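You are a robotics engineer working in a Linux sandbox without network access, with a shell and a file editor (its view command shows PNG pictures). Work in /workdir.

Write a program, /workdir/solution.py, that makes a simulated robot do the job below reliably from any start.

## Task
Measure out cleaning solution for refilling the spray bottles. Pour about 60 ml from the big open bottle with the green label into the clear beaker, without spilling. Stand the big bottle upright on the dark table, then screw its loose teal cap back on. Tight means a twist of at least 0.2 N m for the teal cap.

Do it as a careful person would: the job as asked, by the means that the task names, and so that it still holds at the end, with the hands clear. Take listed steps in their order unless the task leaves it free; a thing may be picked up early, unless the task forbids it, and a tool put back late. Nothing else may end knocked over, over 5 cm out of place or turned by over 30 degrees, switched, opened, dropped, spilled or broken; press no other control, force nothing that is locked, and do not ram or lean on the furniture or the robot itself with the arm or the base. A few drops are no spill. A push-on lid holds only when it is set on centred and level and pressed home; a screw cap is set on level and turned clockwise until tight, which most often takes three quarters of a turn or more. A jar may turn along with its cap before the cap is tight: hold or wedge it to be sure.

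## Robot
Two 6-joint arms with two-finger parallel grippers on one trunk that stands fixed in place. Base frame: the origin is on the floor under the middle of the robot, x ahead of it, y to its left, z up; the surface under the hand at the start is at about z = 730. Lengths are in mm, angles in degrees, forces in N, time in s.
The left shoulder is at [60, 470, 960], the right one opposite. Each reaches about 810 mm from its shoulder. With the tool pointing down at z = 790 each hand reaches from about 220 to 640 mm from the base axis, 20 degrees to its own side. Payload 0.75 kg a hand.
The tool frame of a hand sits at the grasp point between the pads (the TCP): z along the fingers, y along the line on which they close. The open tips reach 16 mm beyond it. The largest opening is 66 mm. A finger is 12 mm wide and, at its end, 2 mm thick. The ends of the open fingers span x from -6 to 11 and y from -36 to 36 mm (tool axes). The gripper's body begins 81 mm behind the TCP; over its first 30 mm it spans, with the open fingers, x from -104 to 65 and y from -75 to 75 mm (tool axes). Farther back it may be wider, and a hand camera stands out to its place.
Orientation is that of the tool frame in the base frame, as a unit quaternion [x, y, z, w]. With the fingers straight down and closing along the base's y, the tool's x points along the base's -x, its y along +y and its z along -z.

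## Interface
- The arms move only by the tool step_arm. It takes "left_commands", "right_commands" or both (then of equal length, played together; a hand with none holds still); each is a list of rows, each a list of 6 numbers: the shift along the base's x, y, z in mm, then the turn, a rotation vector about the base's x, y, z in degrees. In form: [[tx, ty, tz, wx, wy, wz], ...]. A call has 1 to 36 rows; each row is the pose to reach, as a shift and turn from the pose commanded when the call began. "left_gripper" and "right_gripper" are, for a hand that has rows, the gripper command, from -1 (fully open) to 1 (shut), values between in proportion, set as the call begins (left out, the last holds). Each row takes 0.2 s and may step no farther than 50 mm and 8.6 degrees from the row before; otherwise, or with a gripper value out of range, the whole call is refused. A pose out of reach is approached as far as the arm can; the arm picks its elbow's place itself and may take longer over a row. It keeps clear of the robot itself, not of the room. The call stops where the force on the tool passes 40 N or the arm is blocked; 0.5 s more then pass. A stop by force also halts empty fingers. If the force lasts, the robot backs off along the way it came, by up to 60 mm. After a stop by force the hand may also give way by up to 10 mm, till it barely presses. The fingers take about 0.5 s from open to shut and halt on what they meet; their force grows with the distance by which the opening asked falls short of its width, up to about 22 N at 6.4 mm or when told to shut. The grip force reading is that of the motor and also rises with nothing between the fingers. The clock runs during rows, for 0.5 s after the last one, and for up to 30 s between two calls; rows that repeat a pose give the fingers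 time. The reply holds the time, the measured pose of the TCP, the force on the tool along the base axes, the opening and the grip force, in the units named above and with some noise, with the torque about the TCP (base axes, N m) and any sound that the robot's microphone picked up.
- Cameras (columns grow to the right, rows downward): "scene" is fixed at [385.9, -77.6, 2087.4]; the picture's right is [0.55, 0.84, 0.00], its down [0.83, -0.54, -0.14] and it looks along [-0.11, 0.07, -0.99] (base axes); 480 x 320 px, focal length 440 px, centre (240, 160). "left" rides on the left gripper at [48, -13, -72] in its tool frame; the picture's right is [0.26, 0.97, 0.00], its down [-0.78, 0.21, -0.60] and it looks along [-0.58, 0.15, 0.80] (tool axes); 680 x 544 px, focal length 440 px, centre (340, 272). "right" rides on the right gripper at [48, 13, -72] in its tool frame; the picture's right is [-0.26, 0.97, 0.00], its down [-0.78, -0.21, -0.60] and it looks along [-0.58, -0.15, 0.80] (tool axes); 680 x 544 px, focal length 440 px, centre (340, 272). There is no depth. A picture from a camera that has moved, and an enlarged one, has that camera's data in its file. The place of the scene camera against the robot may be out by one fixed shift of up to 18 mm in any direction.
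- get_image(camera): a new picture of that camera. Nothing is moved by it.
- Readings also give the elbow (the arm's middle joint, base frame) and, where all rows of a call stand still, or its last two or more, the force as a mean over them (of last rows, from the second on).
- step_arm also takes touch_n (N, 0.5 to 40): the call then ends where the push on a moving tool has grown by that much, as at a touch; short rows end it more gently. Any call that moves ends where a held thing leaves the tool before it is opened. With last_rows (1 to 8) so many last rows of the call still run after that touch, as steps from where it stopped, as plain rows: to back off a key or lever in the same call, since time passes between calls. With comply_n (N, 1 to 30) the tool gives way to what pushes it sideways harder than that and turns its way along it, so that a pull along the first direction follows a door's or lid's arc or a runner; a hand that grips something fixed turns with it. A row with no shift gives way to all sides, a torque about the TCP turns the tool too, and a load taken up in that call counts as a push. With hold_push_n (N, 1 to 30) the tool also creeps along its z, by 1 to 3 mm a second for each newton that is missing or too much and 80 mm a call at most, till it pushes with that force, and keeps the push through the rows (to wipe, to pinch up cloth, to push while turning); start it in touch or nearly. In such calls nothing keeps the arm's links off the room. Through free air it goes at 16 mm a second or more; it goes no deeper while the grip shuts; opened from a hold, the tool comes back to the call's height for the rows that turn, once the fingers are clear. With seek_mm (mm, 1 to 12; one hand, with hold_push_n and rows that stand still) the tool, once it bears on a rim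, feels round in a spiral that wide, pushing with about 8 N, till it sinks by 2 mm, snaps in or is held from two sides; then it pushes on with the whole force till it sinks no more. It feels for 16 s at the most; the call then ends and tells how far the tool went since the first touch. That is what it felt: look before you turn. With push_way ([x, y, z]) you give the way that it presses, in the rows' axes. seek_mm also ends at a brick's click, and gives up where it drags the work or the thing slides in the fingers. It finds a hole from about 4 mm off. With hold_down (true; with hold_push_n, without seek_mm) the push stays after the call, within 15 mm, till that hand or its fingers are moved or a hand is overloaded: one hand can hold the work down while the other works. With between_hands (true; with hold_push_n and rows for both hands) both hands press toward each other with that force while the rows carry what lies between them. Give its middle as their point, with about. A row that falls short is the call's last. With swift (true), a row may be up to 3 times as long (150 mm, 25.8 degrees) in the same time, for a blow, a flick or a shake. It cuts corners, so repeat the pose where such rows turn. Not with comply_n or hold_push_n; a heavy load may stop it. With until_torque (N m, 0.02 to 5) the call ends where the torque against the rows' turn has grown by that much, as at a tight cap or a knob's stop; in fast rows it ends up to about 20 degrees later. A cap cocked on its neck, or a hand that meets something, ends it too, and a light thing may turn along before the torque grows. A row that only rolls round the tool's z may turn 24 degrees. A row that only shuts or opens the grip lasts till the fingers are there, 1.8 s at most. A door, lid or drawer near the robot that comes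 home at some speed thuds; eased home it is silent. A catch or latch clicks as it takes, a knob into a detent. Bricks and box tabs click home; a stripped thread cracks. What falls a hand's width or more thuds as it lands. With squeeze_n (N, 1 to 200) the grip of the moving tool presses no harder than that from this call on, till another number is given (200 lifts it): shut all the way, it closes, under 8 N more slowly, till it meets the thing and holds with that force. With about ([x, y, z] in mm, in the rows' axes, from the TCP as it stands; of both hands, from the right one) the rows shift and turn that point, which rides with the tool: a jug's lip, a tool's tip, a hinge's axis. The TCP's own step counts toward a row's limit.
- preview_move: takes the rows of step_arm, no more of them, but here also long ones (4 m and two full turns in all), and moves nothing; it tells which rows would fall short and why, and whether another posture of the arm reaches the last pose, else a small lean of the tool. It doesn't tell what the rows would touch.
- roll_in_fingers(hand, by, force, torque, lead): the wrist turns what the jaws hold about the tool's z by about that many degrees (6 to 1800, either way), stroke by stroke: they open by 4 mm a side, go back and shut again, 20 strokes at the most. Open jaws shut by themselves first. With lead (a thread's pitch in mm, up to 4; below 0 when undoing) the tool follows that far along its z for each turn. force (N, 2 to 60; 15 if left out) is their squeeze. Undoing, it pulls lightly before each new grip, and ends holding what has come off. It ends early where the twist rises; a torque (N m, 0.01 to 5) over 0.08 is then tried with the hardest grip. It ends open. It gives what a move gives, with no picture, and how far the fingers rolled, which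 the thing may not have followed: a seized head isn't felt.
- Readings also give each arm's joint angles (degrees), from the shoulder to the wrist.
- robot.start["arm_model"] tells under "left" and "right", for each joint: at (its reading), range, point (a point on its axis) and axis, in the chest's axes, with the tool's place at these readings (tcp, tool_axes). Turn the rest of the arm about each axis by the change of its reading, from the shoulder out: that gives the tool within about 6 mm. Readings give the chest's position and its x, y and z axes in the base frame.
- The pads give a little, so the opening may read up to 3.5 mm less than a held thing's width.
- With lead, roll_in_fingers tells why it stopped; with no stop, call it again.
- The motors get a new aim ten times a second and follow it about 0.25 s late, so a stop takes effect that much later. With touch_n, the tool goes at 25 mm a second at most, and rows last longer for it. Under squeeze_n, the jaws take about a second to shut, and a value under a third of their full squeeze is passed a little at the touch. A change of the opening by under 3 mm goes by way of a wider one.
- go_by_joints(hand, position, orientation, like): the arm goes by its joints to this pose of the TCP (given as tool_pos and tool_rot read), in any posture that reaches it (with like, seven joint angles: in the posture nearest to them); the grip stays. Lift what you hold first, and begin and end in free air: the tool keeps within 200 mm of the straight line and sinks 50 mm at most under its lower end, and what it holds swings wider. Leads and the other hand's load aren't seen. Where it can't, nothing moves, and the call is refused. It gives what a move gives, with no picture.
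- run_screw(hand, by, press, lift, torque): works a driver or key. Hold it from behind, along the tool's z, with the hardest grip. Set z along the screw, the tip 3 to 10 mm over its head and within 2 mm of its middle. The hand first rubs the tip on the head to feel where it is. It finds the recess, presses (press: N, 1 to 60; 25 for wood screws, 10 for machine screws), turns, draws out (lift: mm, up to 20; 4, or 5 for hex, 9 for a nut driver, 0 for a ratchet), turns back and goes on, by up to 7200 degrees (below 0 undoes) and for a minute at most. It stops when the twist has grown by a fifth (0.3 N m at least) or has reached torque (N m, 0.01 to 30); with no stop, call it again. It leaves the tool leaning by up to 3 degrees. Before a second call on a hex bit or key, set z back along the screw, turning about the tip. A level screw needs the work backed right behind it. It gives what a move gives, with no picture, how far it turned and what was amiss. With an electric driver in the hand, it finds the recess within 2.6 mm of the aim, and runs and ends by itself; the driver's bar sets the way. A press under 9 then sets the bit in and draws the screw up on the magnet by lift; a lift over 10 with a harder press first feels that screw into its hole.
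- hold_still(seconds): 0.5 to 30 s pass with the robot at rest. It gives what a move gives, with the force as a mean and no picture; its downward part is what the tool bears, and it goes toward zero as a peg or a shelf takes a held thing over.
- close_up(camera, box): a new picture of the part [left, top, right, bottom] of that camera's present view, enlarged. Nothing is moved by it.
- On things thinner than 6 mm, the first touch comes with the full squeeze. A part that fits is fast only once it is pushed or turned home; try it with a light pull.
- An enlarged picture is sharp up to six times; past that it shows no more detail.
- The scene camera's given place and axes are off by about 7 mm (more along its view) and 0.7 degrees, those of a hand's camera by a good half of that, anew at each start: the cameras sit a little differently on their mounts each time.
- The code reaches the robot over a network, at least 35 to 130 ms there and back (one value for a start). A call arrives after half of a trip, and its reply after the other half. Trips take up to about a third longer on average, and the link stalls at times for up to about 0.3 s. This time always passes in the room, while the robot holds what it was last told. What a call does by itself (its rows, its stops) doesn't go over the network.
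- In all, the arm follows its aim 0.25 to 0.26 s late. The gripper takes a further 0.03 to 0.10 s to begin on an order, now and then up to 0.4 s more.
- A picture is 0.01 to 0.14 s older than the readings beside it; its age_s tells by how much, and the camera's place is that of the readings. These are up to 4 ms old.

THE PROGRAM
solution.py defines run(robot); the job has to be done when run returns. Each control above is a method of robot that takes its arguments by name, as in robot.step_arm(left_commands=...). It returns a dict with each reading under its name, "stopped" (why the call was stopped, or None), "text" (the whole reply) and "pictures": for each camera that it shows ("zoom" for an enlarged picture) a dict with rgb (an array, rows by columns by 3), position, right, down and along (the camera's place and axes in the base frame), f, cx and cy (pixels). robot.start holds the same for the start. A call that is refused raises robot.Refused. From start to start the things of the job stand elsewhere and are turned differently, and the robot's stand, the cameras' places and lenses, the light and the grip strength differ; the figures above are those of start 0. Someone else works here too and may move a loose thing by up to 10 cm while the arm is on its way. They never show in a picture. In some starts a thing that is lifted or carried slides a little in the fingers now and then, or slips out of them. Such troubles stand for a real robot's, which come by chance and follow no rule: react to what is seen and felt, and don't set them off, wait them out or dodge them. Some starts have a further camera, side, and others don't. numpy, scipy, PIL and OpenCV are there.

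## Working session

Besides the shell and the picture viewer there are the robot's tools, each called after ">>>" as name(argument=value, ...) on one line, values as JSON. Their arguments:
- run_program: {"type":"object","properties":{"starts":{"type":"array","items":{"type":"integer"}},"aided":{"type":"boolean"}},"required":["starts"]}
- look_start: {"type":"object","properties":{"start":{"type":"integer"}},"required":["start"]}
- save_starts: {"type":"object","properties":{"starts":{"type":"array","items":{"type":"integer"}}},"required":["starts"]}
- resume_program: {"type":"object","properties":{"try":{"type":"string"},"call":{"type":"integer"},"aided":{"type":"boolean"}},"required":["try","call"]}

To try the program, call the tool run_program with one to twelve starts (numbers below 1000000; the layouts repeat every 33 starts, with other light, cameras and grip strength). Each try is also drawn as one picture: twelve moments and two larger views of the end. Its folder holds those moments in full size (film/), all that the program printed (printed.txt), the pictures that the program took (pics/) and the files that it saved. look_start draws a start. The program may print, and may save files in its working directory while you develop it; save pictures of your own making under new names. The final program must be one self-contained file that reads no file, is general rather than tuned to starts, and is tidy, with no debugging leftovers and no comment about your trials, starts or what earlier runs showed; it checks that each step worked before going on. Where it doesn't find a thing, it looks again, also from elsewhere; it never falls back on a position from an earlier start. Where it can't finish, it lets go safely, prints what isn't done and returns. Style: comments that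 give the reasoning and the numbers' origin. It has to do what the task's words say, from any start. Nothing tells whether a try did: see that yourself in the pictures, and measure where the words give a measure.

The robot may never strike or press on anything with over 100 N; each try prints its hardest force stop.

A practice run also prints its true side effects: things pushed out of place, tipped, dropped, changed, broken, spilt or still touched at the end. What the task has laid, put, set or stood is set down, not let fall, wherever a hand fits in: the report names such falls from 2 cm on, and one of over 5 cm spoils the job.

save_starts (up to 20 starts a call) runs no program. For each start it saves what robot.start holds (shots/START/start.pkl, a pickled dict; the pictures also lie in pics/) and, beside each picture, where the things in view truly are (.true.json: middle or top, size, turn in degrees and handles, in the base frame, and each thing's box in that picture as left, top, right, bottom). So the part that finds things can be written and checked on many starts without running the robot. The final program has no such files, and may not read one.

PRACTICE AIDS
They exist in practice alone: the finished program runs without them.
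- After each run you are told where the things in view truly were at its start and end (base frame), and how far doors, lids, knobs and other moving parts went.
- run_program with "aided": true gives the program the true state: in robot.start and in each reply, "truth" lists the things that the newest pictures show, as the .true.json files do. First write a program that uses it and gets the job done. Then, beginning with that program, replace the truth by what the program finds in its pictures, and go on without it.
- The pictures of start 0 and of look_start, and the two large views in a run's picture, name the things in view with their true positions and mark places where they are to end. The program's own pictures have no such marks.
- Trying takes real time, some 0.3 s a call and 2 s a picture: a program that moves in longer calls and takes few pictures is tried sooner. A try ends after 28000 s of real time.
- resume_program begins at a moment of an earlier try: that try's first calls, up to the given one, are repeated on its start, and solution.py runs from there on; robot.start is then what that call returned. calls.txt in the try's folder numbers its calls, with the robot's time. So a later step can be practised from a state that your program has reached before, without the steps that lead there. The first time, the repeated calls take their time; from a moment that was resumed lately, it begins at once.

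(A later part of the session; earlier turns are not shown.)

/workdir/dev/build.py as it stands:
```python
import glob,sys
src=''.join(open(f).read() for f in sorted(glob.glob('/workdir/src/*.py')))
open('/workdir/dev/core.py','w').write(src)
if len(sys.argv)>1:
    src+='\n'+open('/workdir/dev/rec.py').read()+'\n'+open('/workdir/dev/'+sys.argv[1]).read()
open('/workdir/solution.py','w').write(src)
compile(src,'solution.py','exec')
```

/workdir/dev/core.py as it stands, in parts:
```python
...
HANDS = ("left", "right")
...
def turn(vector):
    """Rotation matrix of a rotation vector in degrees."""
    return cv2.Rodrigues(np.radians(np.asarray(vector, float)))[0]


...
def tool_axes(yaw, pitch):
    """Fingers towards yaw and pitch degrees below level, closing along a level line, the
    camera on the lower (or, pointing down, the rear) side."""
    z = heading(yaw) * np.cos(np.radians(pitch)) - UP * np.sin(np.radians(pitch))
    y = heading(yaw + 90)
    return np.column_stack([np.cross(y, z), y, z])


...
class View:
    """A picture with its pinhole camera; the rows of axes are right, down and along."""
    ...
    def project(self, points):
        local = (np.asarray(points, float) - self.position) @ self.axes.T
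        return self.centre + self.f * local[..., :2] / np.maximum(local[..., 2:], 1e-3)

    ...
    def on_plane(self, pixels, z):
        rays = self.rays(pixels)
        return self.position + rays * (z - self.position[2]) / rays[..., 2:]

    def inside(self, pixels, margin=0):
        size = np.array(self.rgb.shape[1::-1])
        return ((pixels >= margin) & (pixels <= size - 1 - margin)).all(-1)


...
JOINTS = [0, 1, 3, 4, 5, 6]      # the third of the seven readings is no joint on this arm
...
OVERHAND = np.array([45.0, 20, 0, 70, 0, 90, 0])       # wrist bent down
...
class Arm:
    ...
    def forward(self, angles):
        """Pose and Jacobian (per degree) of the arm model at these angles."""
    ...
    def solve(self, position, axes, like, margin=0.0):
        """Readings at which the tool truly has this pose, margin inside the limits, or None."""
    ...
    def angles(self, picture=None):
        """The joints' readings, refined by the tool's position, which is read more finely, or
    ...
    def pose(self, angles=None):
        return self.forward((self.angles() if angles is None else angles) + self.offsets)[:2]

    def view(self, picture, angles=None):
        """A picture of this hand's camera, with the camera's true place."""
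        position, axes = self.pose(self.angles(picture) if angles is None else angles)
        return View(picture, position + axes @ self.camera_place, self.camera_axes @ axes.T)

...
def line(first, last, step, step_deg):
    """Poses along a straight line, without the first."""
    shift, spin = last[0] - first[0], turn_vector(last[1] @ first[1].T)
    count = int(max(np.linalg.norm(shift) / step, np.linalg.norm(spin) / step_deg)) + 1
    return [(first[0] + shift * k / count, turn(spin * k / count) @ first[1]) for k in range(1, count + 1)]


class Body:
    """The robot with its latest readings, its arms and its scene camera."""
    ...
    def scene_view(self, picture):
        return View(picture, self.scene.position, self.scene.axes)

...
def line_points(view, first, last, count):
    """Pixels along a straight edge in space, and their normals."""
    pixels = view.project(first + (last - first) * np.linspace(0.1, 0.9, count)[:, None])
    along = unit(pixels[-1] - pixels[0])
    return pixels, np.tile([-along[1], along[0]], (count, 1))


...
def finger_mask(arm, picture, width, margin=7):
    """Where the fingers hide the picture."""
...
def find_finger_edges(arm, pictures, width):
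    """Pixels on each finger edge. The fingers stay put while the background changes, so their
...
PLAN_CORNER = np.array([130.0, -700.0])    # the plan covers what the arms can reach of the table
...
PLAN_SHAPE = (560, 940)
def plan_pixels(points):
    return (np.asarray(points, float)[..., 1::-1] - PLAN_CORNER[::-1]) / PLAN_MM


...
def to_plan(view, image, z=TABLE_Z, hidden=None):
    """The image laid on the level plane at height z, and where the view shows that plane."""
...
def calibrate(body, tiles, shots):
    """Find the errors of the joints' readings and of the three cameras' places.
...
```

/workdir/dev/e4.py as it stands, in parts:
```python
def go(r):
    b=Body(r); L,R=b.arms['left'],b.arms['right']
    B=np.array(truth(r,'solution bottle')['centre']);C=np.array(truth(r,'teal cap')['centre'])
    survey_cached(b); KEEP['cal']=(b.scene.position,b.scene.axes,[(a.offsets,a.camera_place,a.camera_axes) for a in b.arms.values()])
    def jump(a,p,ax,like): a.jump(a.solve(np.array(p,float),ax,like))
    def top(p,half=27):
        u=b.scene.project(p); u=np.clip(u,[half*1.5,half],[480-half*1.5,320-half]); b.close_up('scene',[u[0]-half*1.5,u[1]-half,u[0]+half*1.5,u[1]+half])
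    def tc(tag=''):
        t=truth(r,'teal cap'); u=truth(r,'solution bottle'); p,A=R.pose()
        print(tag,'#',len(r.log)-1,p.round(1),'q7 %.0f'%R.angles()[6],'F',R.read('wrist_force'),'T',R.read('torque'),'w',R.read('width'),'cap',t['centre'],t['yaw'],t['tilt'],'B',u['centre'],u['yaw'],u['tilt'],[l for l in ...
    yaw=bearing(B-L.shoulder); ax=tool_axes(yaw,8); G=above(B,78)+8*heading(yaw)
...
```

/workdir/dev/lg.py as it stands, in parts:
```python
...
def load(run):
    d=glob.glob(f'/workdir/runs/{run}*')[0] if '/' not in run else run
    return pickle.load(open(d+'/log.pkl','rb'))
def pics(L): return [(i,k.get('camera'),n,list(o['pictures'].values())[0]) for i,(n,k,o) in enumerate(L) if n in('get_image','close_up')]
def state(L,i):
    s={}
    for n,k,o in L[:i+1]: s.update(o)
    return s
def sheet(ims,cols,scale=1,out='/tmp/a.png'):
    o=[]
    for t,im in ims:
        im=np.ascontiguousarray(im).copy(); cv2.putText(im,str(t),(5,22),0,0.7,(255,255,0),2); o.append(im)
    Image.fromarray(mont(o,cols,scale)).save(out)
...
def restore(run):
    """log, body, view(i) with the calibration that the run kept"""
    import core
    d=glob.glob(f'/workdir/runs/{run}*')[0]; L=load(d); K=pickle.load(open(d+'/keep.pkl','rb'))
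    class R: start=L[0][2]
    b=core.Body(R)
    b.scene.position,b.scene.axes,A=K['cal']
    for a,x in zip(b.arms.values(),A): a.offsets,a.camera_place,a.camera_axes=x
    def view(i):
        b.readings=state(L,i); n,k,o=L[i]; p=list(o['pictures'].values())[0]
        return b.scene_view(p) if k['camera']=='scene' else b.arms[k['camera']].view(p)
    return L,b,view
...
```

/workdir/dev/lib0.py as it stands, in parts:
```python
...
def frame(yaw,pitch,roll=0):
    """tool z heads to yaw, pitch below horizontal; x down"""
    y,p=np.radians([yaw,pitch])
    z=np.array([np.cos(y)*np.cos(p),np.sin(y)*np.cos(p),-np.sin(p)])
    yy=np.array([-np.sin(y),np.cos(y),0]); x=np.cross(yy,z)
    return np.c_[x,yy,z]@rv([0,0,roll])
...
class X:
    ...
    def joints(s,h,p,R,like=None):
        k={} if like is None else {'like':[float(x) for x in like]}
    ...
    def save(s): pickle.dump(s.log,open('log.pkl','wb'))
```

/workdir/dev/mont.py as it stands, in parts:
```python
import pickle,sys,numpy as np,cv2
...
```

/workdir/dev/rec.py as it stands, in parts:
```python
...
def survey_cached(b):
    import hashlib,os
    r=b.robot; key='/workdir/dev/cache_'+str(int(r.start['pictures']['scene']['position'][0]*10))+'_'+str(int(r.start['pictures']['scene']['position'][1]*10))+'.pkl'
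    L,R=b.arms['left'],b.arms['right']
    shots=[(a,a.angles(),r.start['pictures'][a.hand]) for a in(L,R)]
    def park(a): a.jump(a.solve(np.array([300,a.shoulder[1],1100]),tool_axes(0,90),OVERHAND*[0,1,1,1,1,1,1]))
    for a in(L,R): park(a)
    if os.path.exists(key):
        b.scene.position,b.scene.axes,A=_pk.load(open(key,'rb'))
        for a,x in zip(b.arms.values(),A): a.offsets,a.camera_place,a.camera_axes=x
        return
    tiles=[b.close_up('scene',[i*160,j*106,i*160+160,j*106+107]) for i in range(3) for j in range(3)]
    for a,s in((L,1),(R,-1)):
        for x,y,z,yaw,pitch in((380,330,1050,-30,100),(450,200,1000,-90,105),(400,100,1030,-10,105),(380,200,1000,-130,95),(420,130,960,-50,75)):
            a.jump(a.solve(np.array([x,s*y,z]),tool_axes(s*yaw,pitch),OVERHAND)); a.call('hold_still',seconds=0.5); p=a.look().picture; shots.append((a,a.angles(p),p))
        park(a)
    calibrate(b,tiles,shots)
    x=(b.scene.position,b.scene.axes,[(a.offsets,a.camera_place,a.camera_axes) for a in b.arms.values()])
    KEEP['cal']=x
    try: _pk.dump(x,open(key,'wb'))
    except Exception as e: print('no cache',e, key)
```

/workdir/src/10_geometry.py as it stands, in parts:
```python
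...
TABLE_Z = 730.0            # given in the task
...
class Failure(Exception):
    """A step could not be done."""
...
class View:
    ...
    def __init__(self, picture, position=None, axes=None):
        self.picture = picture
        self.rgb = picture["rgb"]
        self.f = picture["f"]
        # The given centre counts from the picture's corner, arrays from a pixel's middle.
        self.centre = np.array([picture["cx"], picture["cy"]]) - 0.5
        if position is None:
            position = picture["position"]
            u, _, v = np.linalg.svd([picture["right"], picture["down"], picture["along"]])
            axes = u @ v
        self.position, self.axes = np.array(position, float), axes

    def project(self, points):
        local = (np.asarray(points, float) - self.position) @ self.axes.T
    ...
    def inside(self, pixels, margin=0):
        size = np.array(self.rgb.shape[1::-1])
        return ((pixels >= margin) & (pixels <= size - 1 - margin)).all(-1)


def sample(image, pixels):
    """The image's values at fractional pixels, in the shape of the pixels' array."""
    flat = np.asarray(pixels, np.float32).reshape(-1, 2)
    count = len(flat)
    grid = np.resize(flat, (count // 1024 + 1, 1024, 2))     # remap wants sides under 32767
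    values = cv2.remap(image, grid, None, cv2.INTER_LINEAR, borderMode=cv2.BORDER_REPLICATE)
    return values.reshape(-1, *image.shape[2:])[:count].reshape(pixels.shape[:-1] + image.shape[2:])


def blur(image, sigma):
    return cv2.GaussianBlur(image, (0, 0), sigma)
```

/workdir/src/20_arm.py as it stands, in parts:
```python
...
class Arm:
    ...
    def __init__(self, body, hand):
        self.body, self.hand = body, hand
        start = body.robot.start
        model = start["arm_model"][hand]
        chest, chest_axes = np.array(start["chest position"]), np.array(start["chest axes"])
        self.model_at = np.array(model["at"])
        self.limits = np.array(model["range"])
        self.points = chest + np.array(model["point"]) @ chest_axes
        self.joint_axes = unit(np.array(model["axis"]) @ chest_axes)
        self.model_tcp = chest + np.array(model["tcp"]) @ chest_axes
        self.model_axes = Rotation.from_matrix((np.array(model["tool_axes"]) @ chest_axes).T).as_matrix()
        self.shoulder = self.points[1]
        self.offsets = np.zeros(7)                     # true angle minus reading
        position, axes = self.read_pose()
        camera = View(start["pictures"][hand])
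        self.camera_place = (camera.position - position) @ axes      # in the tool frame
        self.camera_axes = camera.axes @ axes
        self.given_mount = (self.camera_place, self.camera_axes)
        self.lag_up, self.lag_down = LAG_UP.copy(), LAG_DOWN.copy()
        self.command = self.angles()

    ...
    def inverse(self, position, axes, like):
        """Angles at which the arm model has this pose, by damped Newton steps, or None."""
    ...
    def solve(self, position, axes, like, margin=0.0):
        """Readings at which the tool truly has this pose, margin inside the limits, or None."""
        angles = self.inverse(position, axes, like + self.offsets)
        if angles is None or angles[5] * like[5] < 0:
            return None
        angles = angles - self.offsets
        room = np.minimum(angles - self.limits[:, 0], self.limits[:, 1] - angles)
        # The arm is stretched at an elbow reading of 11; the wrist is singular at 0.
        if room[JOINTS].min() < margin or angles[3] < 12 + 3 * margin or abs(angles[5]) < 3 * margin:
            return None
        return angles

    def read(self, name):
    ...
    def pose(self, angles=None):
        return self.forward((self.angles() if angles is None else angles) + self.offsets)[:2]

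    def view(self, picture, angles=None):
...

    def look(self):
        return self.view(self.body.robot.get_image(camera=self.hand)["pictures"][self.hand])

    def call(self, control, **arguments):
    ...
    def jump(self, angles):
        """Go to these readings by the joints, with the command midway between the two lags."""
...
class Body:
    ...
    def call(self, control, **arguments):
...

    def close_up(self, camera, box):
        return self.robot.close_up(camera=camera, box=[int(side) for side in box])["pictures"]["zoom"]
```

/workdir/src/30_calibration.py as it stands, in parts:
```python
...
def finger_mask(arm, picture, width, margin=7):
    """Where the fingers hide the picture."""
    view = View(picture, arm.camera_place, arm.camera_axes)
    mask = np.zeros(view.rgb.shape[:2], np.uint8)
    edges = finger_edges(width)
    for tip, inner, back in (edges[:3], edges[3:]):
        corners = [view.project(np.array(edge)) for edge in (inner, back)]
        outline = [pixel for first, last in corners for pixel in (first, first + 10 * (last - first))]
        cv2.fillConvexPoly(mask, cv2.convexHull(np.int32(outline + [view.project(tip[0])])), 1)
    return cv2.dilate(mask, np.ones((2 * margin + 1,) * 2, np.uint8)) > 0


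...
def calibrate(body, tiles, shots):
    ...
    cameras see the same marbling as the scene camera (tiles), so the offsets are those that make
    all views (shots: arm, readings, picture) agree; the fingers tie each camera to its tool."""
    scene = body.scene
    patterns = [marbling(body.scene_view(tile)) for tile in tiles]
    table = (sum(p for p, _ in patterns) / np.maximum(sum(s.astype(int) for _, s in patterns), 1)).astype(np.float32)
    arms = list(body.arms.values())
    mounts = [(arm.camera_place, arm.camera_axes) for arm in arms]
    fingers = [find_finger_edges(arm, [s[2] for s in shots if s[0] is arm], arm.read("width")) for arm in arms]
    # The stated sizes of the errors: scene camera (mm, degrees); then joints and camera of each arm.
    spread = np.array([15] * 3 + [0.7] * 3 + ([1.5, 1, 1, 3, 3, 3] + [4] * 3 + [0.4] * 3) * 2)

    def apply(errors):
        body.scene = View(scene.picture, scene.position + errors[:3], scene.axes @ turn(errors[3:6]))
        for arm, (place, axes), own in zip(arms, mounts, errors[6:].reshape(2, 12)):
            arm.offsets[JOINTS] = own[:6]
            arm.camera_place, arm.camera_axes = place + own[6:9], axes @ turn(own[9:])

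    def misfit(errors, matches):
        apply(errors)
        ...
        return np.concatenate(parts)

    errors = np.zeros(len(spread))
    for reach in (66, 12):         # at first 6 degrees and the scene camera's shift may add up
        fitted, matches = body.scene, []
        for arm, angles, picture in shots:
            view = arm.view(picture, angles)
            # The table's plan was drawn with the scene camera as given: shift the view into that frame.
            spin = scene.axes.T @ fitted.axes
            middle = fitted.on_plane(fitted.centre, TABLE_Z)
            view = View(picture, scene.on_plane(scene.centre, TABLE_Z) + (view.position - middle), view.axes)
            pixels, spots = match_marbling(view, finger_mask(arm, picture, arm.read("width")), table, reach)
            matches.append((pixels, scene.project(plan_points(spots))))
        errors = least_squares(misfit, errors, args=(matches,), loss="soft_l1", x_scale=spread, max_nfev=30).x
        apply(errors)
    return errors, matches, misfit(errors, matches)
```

```bash
cd /workdir; cat > dev/fit2.py <<'E'
from lg import *
from core import *
import core,os,time
def data(run):
    L=load(run)
    class Fake: start=L[0][2]
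    b=Body(Fake); tiles=[];shots=[]
    for h in HANDS: shots.append((b.arms[h],b.arms[h].angles(),Fake.start['pictures'][h]))
    for i,c,k,p in pics(L):
        if c=='scene' and k=='close_up': tiles.append(p)
        elif c in HANDS and k=='get_image':
            b.readings=state(L,i); a=b.arms[c]; shots.append((a,a.angles(p),p))
    b.readings=dict(Fake.start)
    return L,b,tiles,shots
if __name__=='__main__':
    run=sys.argv[1]; L,b,tiles,shots=data(run); t=time.time()
    e,m,r=calibrate(b,tiles,shots); print(time.time()-t); print(e[:6],e[6:18],e[18:],sep='\n')
    for (a,q,p),(u,s) in zip(shots,m):
        if len(u): d=a.view(p,q).project(b.scene.on_plane(s,730))-u; print(a.hand[0],len(u),int(a.pose(q)[0][2]),d.mean(0),d.std(0),end=' | ')
    pickle.dump((e,m),open(f'/tmp/m{run}.pkl','wb'))
E
(python3 dev/fit2.py 011_start22 > /tmp/o1 & python3 dev/fit2.py 011_start6 > /tmp/o2; wait; python3 dev/fit2.py 011_start31 > /tmp/o3); cat /tmp/o1; echo; head -4 /tmp/o2 /tmp/o3
```

```text
53.424301624298096
[ 16.7   -5.9  -10.3   -0.51  -0.46  -0.41]
[-1.51 -0.23  0.13  2.39  0.93  2.69 -0.53  2.84  1.28 -0.26  0.14 -0.03]
[ 1.61 -0.19  0.56 -2.89 -3.04 -0.51 -7.96  0.93  7.69 -0.71  0.3   0.02]
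l 61 1031 [-0.    0.26] [0.67 0.54] | r 353 1096 [ 0.8  -0.02] [0.33 0.32] | l 63 979 [ 0.06 -0.04] [0.44 0.79] | l 59 1026 [0.24 0.38] [0.51 0.45] | l 336 1096 [-0.05 -0.43] [0.31 0.34] | l 58 956 [-0.29  0.26] [0.69 0.73] | l 217 1112 [0.38 0.07] [0.5  0.48] | l 19 835 [-0.08 -0.4 ] [0.99 0.68] | l 243 1050 [0.21 0.14] [0.51 0.39] | l 238 1077 [-0.06  0.14] [0.34 0.36] | l 268 1053 [-0.21 -0.49] [0.31 0.21] | l 197 1013 [-0.18  0.62] [0.52 0.49] | l 48 845 [-0.36 -1.05] [0.85 0.97] | l 193 1029 [0.09 0.43] [0.58 0.51] | l 233 1025 [-0.15 -0.18] [0.42 0.28] | r 145 969 [-0.  1.] [0.76 0.36] | r 222 1095 [-0.13 -0.34] [0.48 0.61] | r 30 800 [-2.69  1.79] [1.71 1.36] | r 294 1023 [ 0.2  -0.14] [0.42 0.3 ] | r 225 947 [0.33 0.88] [0.45 0.49] | r 50 858 [-0.38 -0.02] [0.88 1.44] | r 80 943 [ 0.14 -1.5 ] [0.53 0.9 ] | r 168 1060 [-0.29 -0.42] [0.57 0.49] | r 23 830 [-0.37 -0.13] [0.46 1.2 ] | r 196 1086 [-0.01 -0.5 ] [0.49 0.64] | r 179 1034 [-0.31  0.06] [0.41 0.7 ] | r 28 816 [-0.62 -0.06] [0.63 1.02] | r 316 1097 [0.36 0.32] [0.37 0.34] | r 144 975 [0.22 0.18] [0.59 1.13] | r 17 854 [-0.15  0.32] [0.9  1.89] | r 178 1079 [ 0.99 -0.09] [0.45 0.81] | r 193 969 [-0.13  0.35] [0.58 0.51] | r 101 834 [-1.98  0.18] [0.94 0.41] | 
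==> /tmp/o2 <==
43.555922985076904
[-3.33 -1.28 -9.98 -0.33  0.18  0.07]
[-0.04  0.09 -0.49  1.09  0.12 -1.75 -1.9   1.17  2.05 -0.03  0.18 -0.61]
[ 0.6   0.29 -0.15 -3.39 -0.33  3.1   0.89 -3.93  0.12  0.75 -0.23 -0.1 ]

==> /tmp/o3 <==
27.71584391593933
[ -7.11 -16.85 -13.48  -0.74  -0.08  -0.35]
[ 0.72  0.22 -0.37 -0.69  1.1   3.58  3.38 -0.71 -1.02 -0.47 -0.3  -0.02]
[ 0.53 -0.19  0.62 -2.27  0.88  0.01 -2.4  -0.04  2.62  0.53  0.13 -0.28]
```

```bash
cd /workdir; cat > dev/fit3.py <<'E'
from fit2 import *
run=sys.argv[1]; L,b,tiles,shots=data(run); e0,m=pickle.load(open(f'/tmp/m{run}.pkl','rb'))
scene=b.scene; arms=list(b.arms.values()); mounts=[(a.camera_place,a.camera_axes) for a in arms]
fingers=[find_finger_edges(a,[s[2] for s in shots if s[0] is a],66.1) for a in arms]
T=pickle.load(open(glob.glob(f'/workdir/runs/{run}')[0]+'/keep.pkl','rb'))['T']
def levers(a,q):
    # gravity torque (N m) about each joint with lumped masses
    axes,shift=np.eye(3),np.zeros(3); sp,pv=np.zeros((7,3)),np.zeros((7,3))
    for j in JOINTS:
        sp[j],pv[j]=axes@a.joint_axes[j],axes@a.points[j]+shift
        axes=axes@turn(a.joint_axes[j]*(q[j]-a.model_at[j])); shift=pv[j]-axes@a.points[j]
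    p,A,_=a.forward(q); w=p-200*A[:,2]
    masses=[(1,.8,(pv[1]+pv[3])/2),(3,.75,(pv[3]+w)/2),(5,.8,w+.42*(p-w))]
    t=np.zeros(7)
    for j in JOINTS:
        for first,mm,c in masses:
            if j<=first or (j==4 and first==5): t[j]+=sp[j]@np.cross(c-pv[j],[0,0,-9.81*mm])/1000
    return t
lv=[levers(a,q) for a,q,p in shots]
def run_fit(extra):
    spread=np.array([15]*3+[.7]*3+([1.5,1,1,3,3,3]+[4]*3+[.4]*3)*2+list(extra))
    def mis(e):
        sc=View(scene.picture,scene.position+e[:3],scene.axes@turn(e[3:6])); parts=[e/spread]; x=e[30:]
        for k,(a,(pl,ax)) in enumerate(zip(arms,mounts)):
            own=e[6+12*k:18+12*k]; a.offsets[JOINTS]=own[:6]; a.camera_place,a.camera_axes=pl+own[6:9],ax@turn(own[9:])
        for (a,q,p),(u,s),t in zip(shots,m,lv):
            if not len(u): continue
            k=arms.index(a); dq=np.zeros(7); dq[[1,3,4,5]]=t[[1,3,4,5]]*x[:4]
            v=a.view(p,q+dq); v.position=v.position+x[4+3*k:7+3*k]
            parts.append(min(1,5/np.sqrt(len(u)))*(v.project(sc.on_plane(s,730))-u).ravel())
        for a,ed in zip(arms,fingers):
            v=View(b.robot.start['pictures'][a.hand],a.camera_place,a.camera_axes)
            for edge,px in ed:
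                en,n=line_points(v,*edge,2); parts.append((px-en[0])@n[0])
        mis.sc=sc
        return np.concatenate(parts)
    r=least_squares(mis,np.concatenate([e0,np.zeros(10)]),loss='soft_l1',x_scale=spread,max_nfev=25); mis(r.x)
    errs=[]
    for name,z,test in(('solution bottle',821.5,lambda c:(c[...,0]>1.25*c[...,2])&(c[...,1]>.9*c[...,0])&(c[...,1]>110)),('teal cap',745,lambda c:c[...,1]>1.5*c[...,0])):
        if name not in T: continue
        c=np.array(T[name]['centre']); c[2]=z
        for t in tiles:
            v=View(t,mis.sc.position,mis.sc.axes); u=v.project(c)
            if v.inside(u,45 if z>800 else 22):
                P=v.on_plane(np.mgrid[:t['rgb'].shape[0],:t['rgb'].shape[1]][::-1].transpose(1,2,0),z); k=test(t['rgb'].astype(float))&(np.linalg.norm(P-c,axis=-1)<40)
                errs.append((P[k].mean(0)-c)[:2])
    print('cost %.1f'%r.cost,'scene',r.x[:6],'x',r.x[30:],'L',r.x[6:12],'R',r.x[18:24],'err',*errs)
z=1e-4
run_fit([z]*10); run_fit([1]*4+[z]*6); run_fit([z]*4+[5]*6); run_fit([1]*4+[5]*6)
E
(python3 dev/fit3.py 011_start22 > /tmp/o1 & python3 dev/fit3.py 011_start6 > /tmp/o2; wait; python3 dev/fit3.py 011_start31 > /tmp/o3); cat /tmp/o1 /tmp/o2 /tmp/o3
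```

```text
cost 564.3 scene [ 16.7   -5.91 -10.3   -0.51  -0.46  -0.42] x [ 0. -0. -0. -0.  0.  0.  0. -0. -0.  0.] L [-1.51 -0.23  0.13  2.39  0.93  2.69] R [ 1.61 -0.19  0.56 -2.89 -3.04 -0.5 ] err [2.7  1.35] [3.89 2.63]
cost 540.4 scene [16.02 -6.12 -9.93 -0.52 -0.42 -0.45] x [ 0.01 -0.03 -0.13 -0.36  0.    0.   -0.   -0.   -0.    0.  ] L [-1.49 -0.28  0.28  2.38  0.92  2.73] R [ 1.58 -0.2   0.63 -2.88 -3.01 -0.58] err [2.65 1.23] [3.99 2.47]
cost 537.3 scene [17.3  -7.16 -9.12 -0.53 -0.54 -0.21] x [-0.   -0.   -0.   -0.    1.07  1.3   0.54 -2.6  -0.54  1.98] L [-1.21 -0.19  0.13  2.41  0.87  2.78] R [ 1.42  0.04  0.49 -2.88 -3.12 -0.49] err [1.83 0.32] [2.33 1.31]
cost 517.3 scene [16.74 -6.73 -8.79 -0.5  -0.47 -0.21] x [-0.02 -0.01 -0.18 -0.38  1.08  1.65  0.65 -2.59 -0.9   2.14] L [-1.21  0.11 -0.02  2.39  0.9   2.78] R [ 1.39  0.34  0.35 -2.87 -3.09 -0.55] err [2.34 0.28] [2.95 1.14]
cost 391.2 scene [-3.28 -1.22 -9.89 -0.33  0.17  0.07] x [-0. -0. -0. -0.  0. -0. -0.  0.  0.  0.] L [-0.04  0.08 -0.48  1.09  0.12 -1.75] R [ 0.59  0.31 -0.16 -3.39 -0.34  3.07] err [ 1.76 -3.75]
cost 366.2 scene [ -2.32  -1.08 -10.03  -0.32   0.14   0.09] x [-0.03 -0.1  -0.24 -0.11  0.   -0.   -0.    0.    0.    0.  ] L [-0.08  0.5  -0.38  1.11  0.22 -1.83] R [ 0.58  0.68 -0.01 -3.39 -0.24  3.1 ] err [ 2.13 -3.66]
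cost 371.2 scene [ -1.68   0.88 -11.47  -0.22   0.06   0.09] x [-0.   -0.   -0.   -0.    0.28 -1.03 -1.77 -0.09  0.92  2.02] L [-0.11 -0.03 -0.48  1.13  0.28 -1.87] R [ 0.56  0.61 -0.2  -3.37 -0.39  3.06] err [ 1.68 -3.17]
cost 353.8 scene [ -0.63   0.09 -10.68  -0.26   0.02   0.11] x [-0.04 -0.03 -0.22 -0.17  0.12 -0.28 -0.61 -0.05  0.27  2.56] L [-0.1   0.54 -0.66  1.13  0.29 -1.88] R [ 0.57  1.07 -0.29 -3.37 -0.35  3.11] err [ 2.12 -3.41]
cost 615.4 scene [ -7.1  -16.81 -13.49  -0.74  -0.08  -0.35] x [-0. -0. -0. -0.  0. -0. -0.  0.  0.  0.] L [ 0.72  0.21 -0.36 -0.69  1.11  3.59] R [ 0.53 -0.19  0.62 -2.27  0.88  0.01] err [-6.12 -4.16]
cost 575.5 scene [ -7.45 -17.73 -13.08  -0.77  -0.04  -0.34] x [-0.02 -0.06 -0.04 -0.06  0.   -0.   -0.    0.    0.    0.  ] L [ 0.71  0.41 -0.35 -0.69  1.22  3.58] R [ 0.48 -0.02  0.81 -2.28  0.88 -0.02] err [-5.9  -4.65]
cost 515.5 scene [ -5.66 -13.63 -14.29  -0.61  -0.13  -0.4 ] x [-0.   -0.    0.   -0.    0.57 -0.63 -1.22  0.02  1.86  4.21] L [ 0.61  0.1  -0.36 -0.68  1.23  3.49] R [ 0.37  0.31  0.56 -2.26  0.6  -0.24] err [-5.25 -2.79]
cost 504.2 scene [ -5.56 -14.51 -13.23  -0.64  -0.09  -0.39] x [-0.03 -0.02  0.   -0.04  0.53  0.05 -0.13  0.06  1.14  4.73] L [ 0.62  0.49 -0.49 -0.69  1.22  3.5 ] R [ 0.37  0.63  0.48 -2.25  0.61 -0.26] err [-4.78 -3.25]
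```

```bash
cd /workdir
cat > /tmp/t.py <<'E'
import sys; sys.path.insert(0,'/workdir/dev')
from fit2 import *
ims=[]
for run in('011_start6','011_start31'):
  L,b,tiles,shots=data(run); e,m=pickle.load(open(f'/tmp/m{run}.pkl','rb'))
  sc=b.scene; b.scene=View(sc.picture,sc.position+e[:3],sc.axes@turn(e[3:6])); print(b.scene.position)
  import core; core.PLAN_CORNER[:]=(-100,-700)
  for z in(730,833):
    out=np.zeros(PLAN_SHAPE+(3,),np.uint8)
    for t in tiles:
        p,s=to_plan(b.scene_view(t),t['rgb'],z); out[s]=p[s]
    for x in(100,150,200,250): cv2.line(out,(0,int((x+100)/1.5)),(940,int((x+100)/1.5)),(255,255,0),1); cv2.putText(out,str(x),(0,int((x+100)/1.5)),0,.5,(255,255,0))
    ims.append((z,out[:450]))
sheet(ims,2,0.8)
E
python3 /tmp/t.py
```

```text
[ 366.67   -7.48 1683.02]
[ 521.69 -171.95 1625.92]
```

View /tmp/a.png

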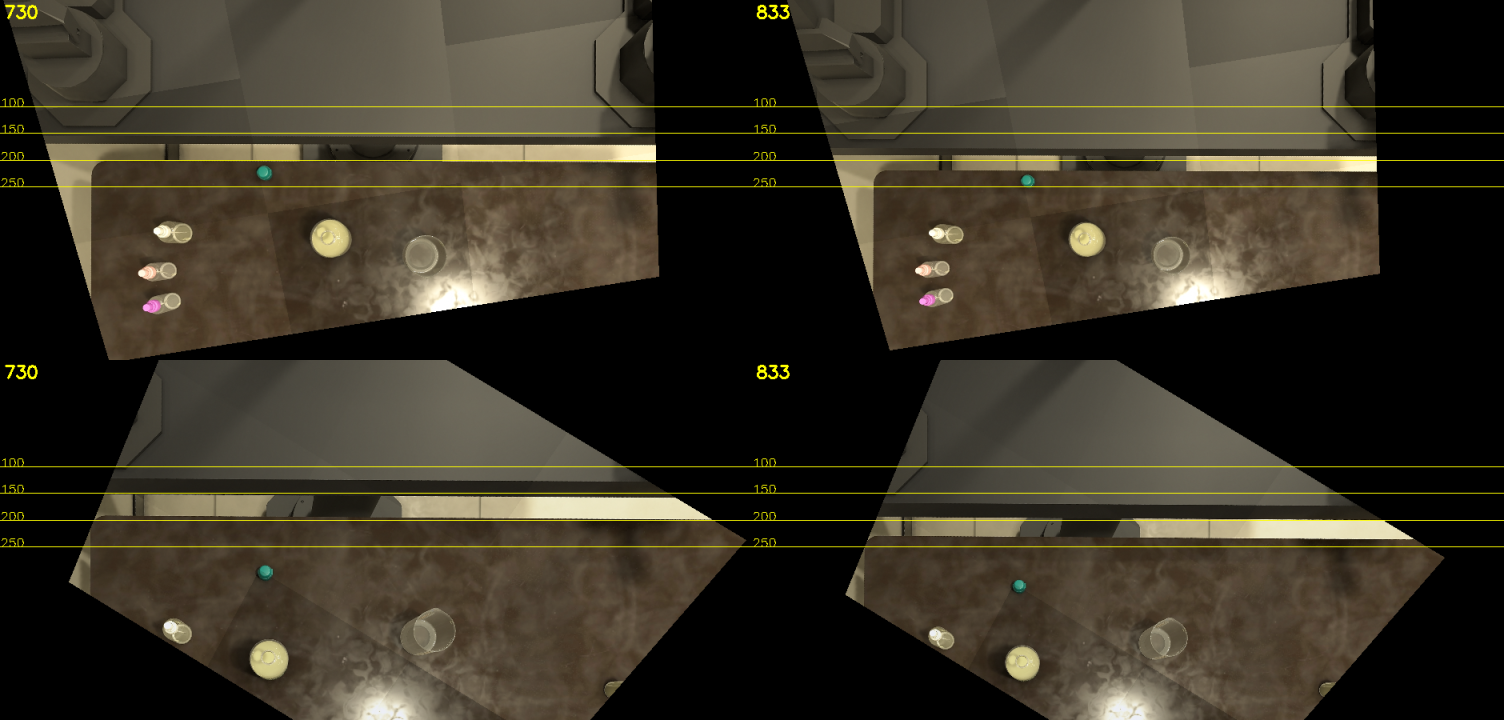

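```bash
cd /workdir
python3 - <<'E'
import sys; sys.path.insert(0,'dev')
import json,glob,pickle,numpy as np
for s in (2,4,6,16,26,10,21,0):
    T={}
    for f in glob.glob(f'shots/{s}/pics/*.true.json'):
        for t in json.load(open(f))['things']: T[t['name']]=t
    print(s,[(n[:9],T[n]['centre'][:2]) for n in T if 'spray head' in n or 'lid of' in n],T['dark table']['top'])
E
cat > /tmp/t.py <<'E'
import sys; sys.path.insert(0,'/workdir/dev')
from lg import *; from core import *
class F: start=pickle.load(open('/workdir/shots/22/start.pkl','rb'))
b=Body(F); cnt=np.zeros(PLAN_SHAPE)
for h,s in(('left',1),('right',-1)):
    a=b.arms[h]; p=F.start['pictures'][h]; m=finger_mask(a,p,66)
    for x,y,z,yaw,pitch in((380,330,1080,-20,95),(330,300,1050,-90,105),(560,200,1020,-80,100),(400,60,1050,0,105),(420,200,1020,-150,100),(400,120,950,-40,80),(330,120,950,-110,115)):
        q=a.solve(np.array([x,s*y,z]),tool_axes(s*yaw,pitch),OVERHAND,3); print(q)
        cnt+=to_plan(a.view(p,q),p['rgb'],740,m)[1]
im=cv2.applyColorMap(np.uint8(np.clip(cnt*32,0,255)),cv2.COLORMAP_JET)[...,::-1].copy()
for x in range(200,900,100):
  for y in range(-500,600,100):
    u=np.int32(plan_pixels([x,y])); cv2.putText(im,str(int(cnt[u[1],u[0]])),tuple(u),0,.5,(0,0,0),2)
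Image.fromarray(im).save('/tmp/a.png')
E
python3 /tmp/t.py
```

```text
2 [('flip lid ', [262.0, -200.0]), ('white spr', [375.0, -355.0]), ('pink spra', [445.0, -381.0]), ('purple sp', [502.0, -373.0])] [700.0, 92.0, 730.0]
4 [('white spr', [381.0, -355.0]), ('pink spra', [451.0, -381.0]), ('flip lid ', [268.0, -200.0]), ('purple sp', [508.0, -373.0])] [650.0, 92.0, 730.0]
6 [('white spr', [336.0, -355.0]), ('flip lid ', [224.0, -200.0]), ('pink spra', [406.0, -381.0]), ('purple sp', [463.0, -373.0])] [650.0, 92.0, 730.0]
16 [('white spr', [462.0, -409.0]), ('pink spra', [533.0, -435.0]), ('flip lid ', [350.0, -254.0]), ('purple sp', [589.0, -426.0])] [600.0, 92.0, 730.0]
26 [('white spr', [512.0, -525.0]), ('flip lid ', [400.0, -370.0]), ('pink spra', [583.0, -552.0]), ('purple sp', [639.0, -543.0])] [650.0, 42.0, 730.0]
10 [('white spr', [472.0, -355.0]), ('flip lid ', [360.0, -200.0]), ('pink spra', [542.0, -381.0]), ('purple sp', [599.0, -373.0])] [650.0, 92.0, 730.0]
21 [('flip lid ', [274.0, -200.0]), ('white spr', [387.0, -355.0]), ('blue spra', [520.0, 450.0])] [650.0, 92.0, 730.0]
0 [('flip lid ', [275.0, -200.0]), ('white spr', [388.0, -355.0]), ('pink spra', [458.0, -381.0]), ('purple sp', [515.0, -373.0])] [700.0, 92.0, 730.0]
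[23.45  1.51  0.   84.56  0.31 98.98  3.47]
[ 39.4   -1.83   0.    95.43 -11.63  95.96 -50.86]
None
None
[  41.06   15.57    0.     77.55   -9.56   83.68 -108.18]
[46.27 20.85  0.   83.12 -1.19 66.14  6.64]
[ 60.68  29.32   0.    72.5  -18.79  94.86 -48.18]
[23.45  1.57  0.   84.48  0.3  98.99  3.42]
[ 39.39  -1.77   0.    95.37 -11.65  95.95 -50.92]
None
None
[  41.07   15.63    0.     77.47   -9.56   83.7  -108.21]
[46.26 20.89  0.   83.08 -1.18 66.15  6.58]
[ 60.68  29.35   0.    72.46 -18.81  94.86 -48.22]
```

View /tmp/a.png

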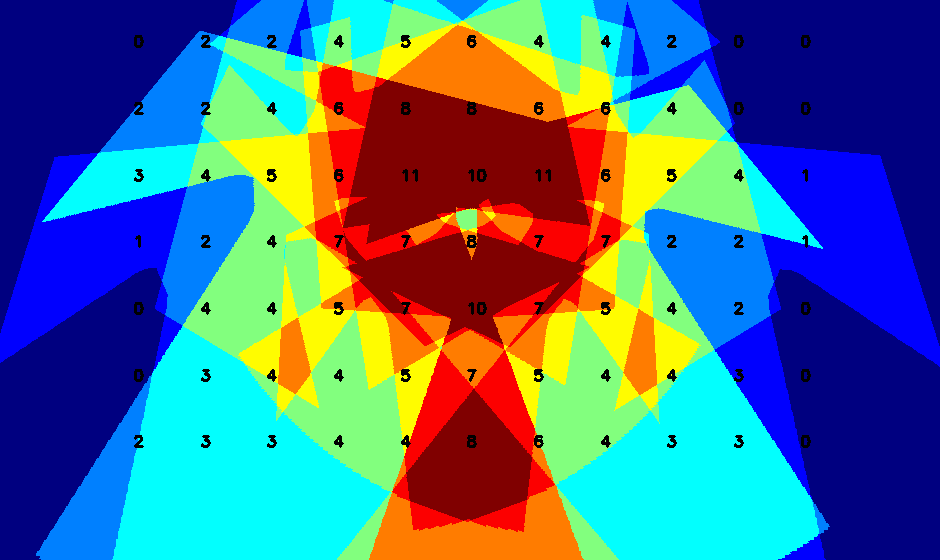

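```bash
cd /workdir; python3 - <<'E'
import re
def sub(f,a,b,n=1):
    s=open(f).read(); assert a in s,(f,a); open(f,'w').write(s.replace(a,b) if n==0 else s.replace(a,b,n))
f='src/10_geometry.py'
sub(f,'''        self.position, self.axes = np.array(position, float), axes
''','''        self.position, self.axes = np.array(position, float), axes
        self.hidden = np.zeros(self.rgb.shape[:2], bool)       # by the camera's own fingers
''')
sub(f,'''        size = np.array(self.rgb.shape[1::-1])
        return ((pixels >= margin) & (pixels <= size - 1 - margin)).all(-1)
''','''        size = np.array(self.rgb.shape[1::-1])
        return ((pixels >= margin) & (pixels <= size - 1 - margin)).all(-1)

    def shows(self, pixels, margin=0):
        return self.inside(pixels, margin) & (sample(self.hidden.view(np.uint8), pixels) == 0)

    def box(self, point, radius):
        """The box for a close-up of a ball round the point, within the picture and at most six times."""
        size = np.array(self.rgb.shape[1::-1])
        half = self.f * radius / max((point - self.position) @ self.axes[2], 1.0)
        half = size * np.clip(half / size[1], 1 / 12, 1 / 2)
        middle = np.clip(self.project(point), half, size - half)
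        return np.concatenate([middle - half, middle + half])
''')
f='src/20_arm.py'
sub(f,'''        self.offsets = np.zeros(7)                     # true angle minus reading
''','''        self.offsets = np.zeros(7)                     # true angle minus reading
        self.base_shift = np.zeros(3)                  # true place of the arm minus the model's
''')
sub(f,"angles = self.inverse(position, axes, like + self.offsets)","angles = self.inverse(position - self.base_shift, axes, like + self.offsets)")
sub(f,'''        return self.forward((self.angles() if angles is None else angles) + self.offsets)[:2]
''','''        position, axes, _ = self.forward((self.angles() if angles is None else angles) + self.offsets)
        return position + self.base_shift, axes
''')
sub(f,'''    def look(self):
        return self.view(self.body.robot.get_image(camera=self.hand)["pictures"][self.hand])
''','''    def look(self, point=None, radius=None):
        """A new view; given a point, a close-up of the ball of this radius round it."""
        if point is None:
            picture = self.call("get_image", camera=self.hand)["pictures"][self.hand]
        else:
            whole = self.view(self.body.robot.start["pictures"][self.hand], self.angles())
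            picture = self.body.close_up(self.hand, whole.box(point, radius))
        view = self.view(picture)
        view.hidden = finger_mask(self, picture, self.read("width"))
        return view
''')
sub(f,'''    def close_up(self, camera, box):
''','''    def look(self, point, radius):
        """The scene camera's close-up of the ball of this radius round a point."""
        return self.scene_view(self.close_up("scene", self.scene.box(point, radius)))

    def close_up(self, camera, box):
''')
sub(f,'''self.robot.close_up(camera=camera, box=[int(side) for side in box])''','''self.call("close_up", camera=camera, box=[int(round(side)) for side in box])''')
f='src/30_calibration.py'
sub(f,'''    return cv2.dilate(mask, np.ones((2 * margin + 1,) * 2, np.uint8)) > 0''','''    return cv2.distanceTransform(1 - mask, cv2.DIST_L2, 3) < margin * view.f / 440''')
sub(f,'''    # The stated sizes of the errors: scene camera (mm, degrees); then joints and camera of each arm.
    spread = np.array([15] * 3 + [0.7] * 3 + ([1.5, 1, 1, 3, 3, 3] + [4] * 3 + [0.4] * 3) * 2)
''','''    # The stated sizes of the errors (mm, degrees): scene camera; each arm's joints, camera and base.
    spread = np.array([15] * 3 + [0.7] * 3 + ([1.5, 1, 1, 3, 3, 3] + [4] * 3 + [0.4] * 3 + [1.5] * 3) * 2)
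''')
sub(f,"errors[6:].reshape(2, 12)","errors[6:].reshape(2, 15)")
sub(f,'''            arm.offsets[JOINTS] = own[:6]
            arm.camera_place, arm.camera_axes = place + own[6:9], axes @ turn(own[9:])''','''            arm.offsets[JOINTS], arm.base_shift = own[:6], own[12:]
            arm.camera_place, arm.camera_axes = place + own[6:9], axes @ turn(own[9:12])''')
sub(f,'''            spin = scene.axes.T @ fitted.axes
''','')
sub(f,'''    return errors, matches, misfit(errors, matches)
''','''    for arm in arms:
        misses = [np.median(np.linalg.norm(
            arm.view(picture, angles).project(body.scene.on_plane(spots, TABLE_Z)) - pixels, axis=1))
            for (own, angles, picture), (pixels, spots) in zip(shots, matches) if own is arm and len(pixels)]
        if np.count_nonzero(np.array(misses) < 2) < 3:       # a good fit leaves about half a pixel
            apply(np.zeros(len(spread)))
            raise Failure("the %s hand's views don't agree with the scene camera's" % arm.hand)
    return errors, matches, misfit(errors, matches)
''')
E
cat > src/40_survey.py <<'E'
# ---------------------------------------------------------------- looking over the table

# x, y, z, yaw and pitch of the left tool (the right one's are mirrored). Together they show every
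# spot in reach from three sides or more, and move all joints. The tips stay 200 mm over the table.
LOOKOUTS = [(380, 380, 1000, 35, 100), (380, 330, 1080, -20, 95), (330, 300, 1050, -90, 105),
            (500, 230, 1000, -80, 100), (400, 100, 1030, -10, 105), (420, 200, 1020, -150, 100),
            (400, 120, 950, -40, 80), (330, 120, 950, -110, 115)]


def park(arm):
    """Fingers down in front of the shoulder, where the arm hides little and is in no one's way."""
    arm.jump(arm.solve(np.array([300, arm.shoulder[1], 1100]), tool_axes(0, 90), OVERHAND * [0, 1, 1, 1, 1, 1, 1]))


def scene_tiles(body):
    """The scene camera's whole view in nine close-ups, three times as sharp."""
    height, width = body.scene.rgb.shape[:2]
    return [body.close_up("scene", np.array([i, j, i + 1, j + 1]) * ([width / 3, height / 3] * 2))
            for i in range(3) for j in range(3)]


def tour(arm, lookouts):
    """Shots (arm, readings, picture) from the lookouts."""
    side, shots = np.sign(arm.shoulder[1]), []
    for x, y, z, yaw, pitch in lookouts:
        angles = arm.solve(np.array([x, side * y, z]), tool_axes(side * yaw, pitch), OVERHAND)
        if angles is not None:
            arm.jump(angles)
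            arm.call("hold_still", seconds=0.5)
            picture = arm.look().picture
            shots.append((arm, arm.angles(picture), picture))
    park(arm)
    return shots


def shot_view(arm, angles, picture):
    view = arm.view(picture, angles)
    view.hidden = finger_mask(arm, picture, arm.read("width"))
    return view
E
cat > dev/e6.py <<'E'
def go(r):
    b=Body(r)
    for a in b.arms.values(): park(a)
    r.get_image(camera='scene')
    tiles=scene_tiles(b)
    shots=[s for a in b.arms.values() for s in tour(a,LOOKOUTS)]
    print(len(shots))
E
python3 dev/build.py e6.py
```

```text
(no output)
```

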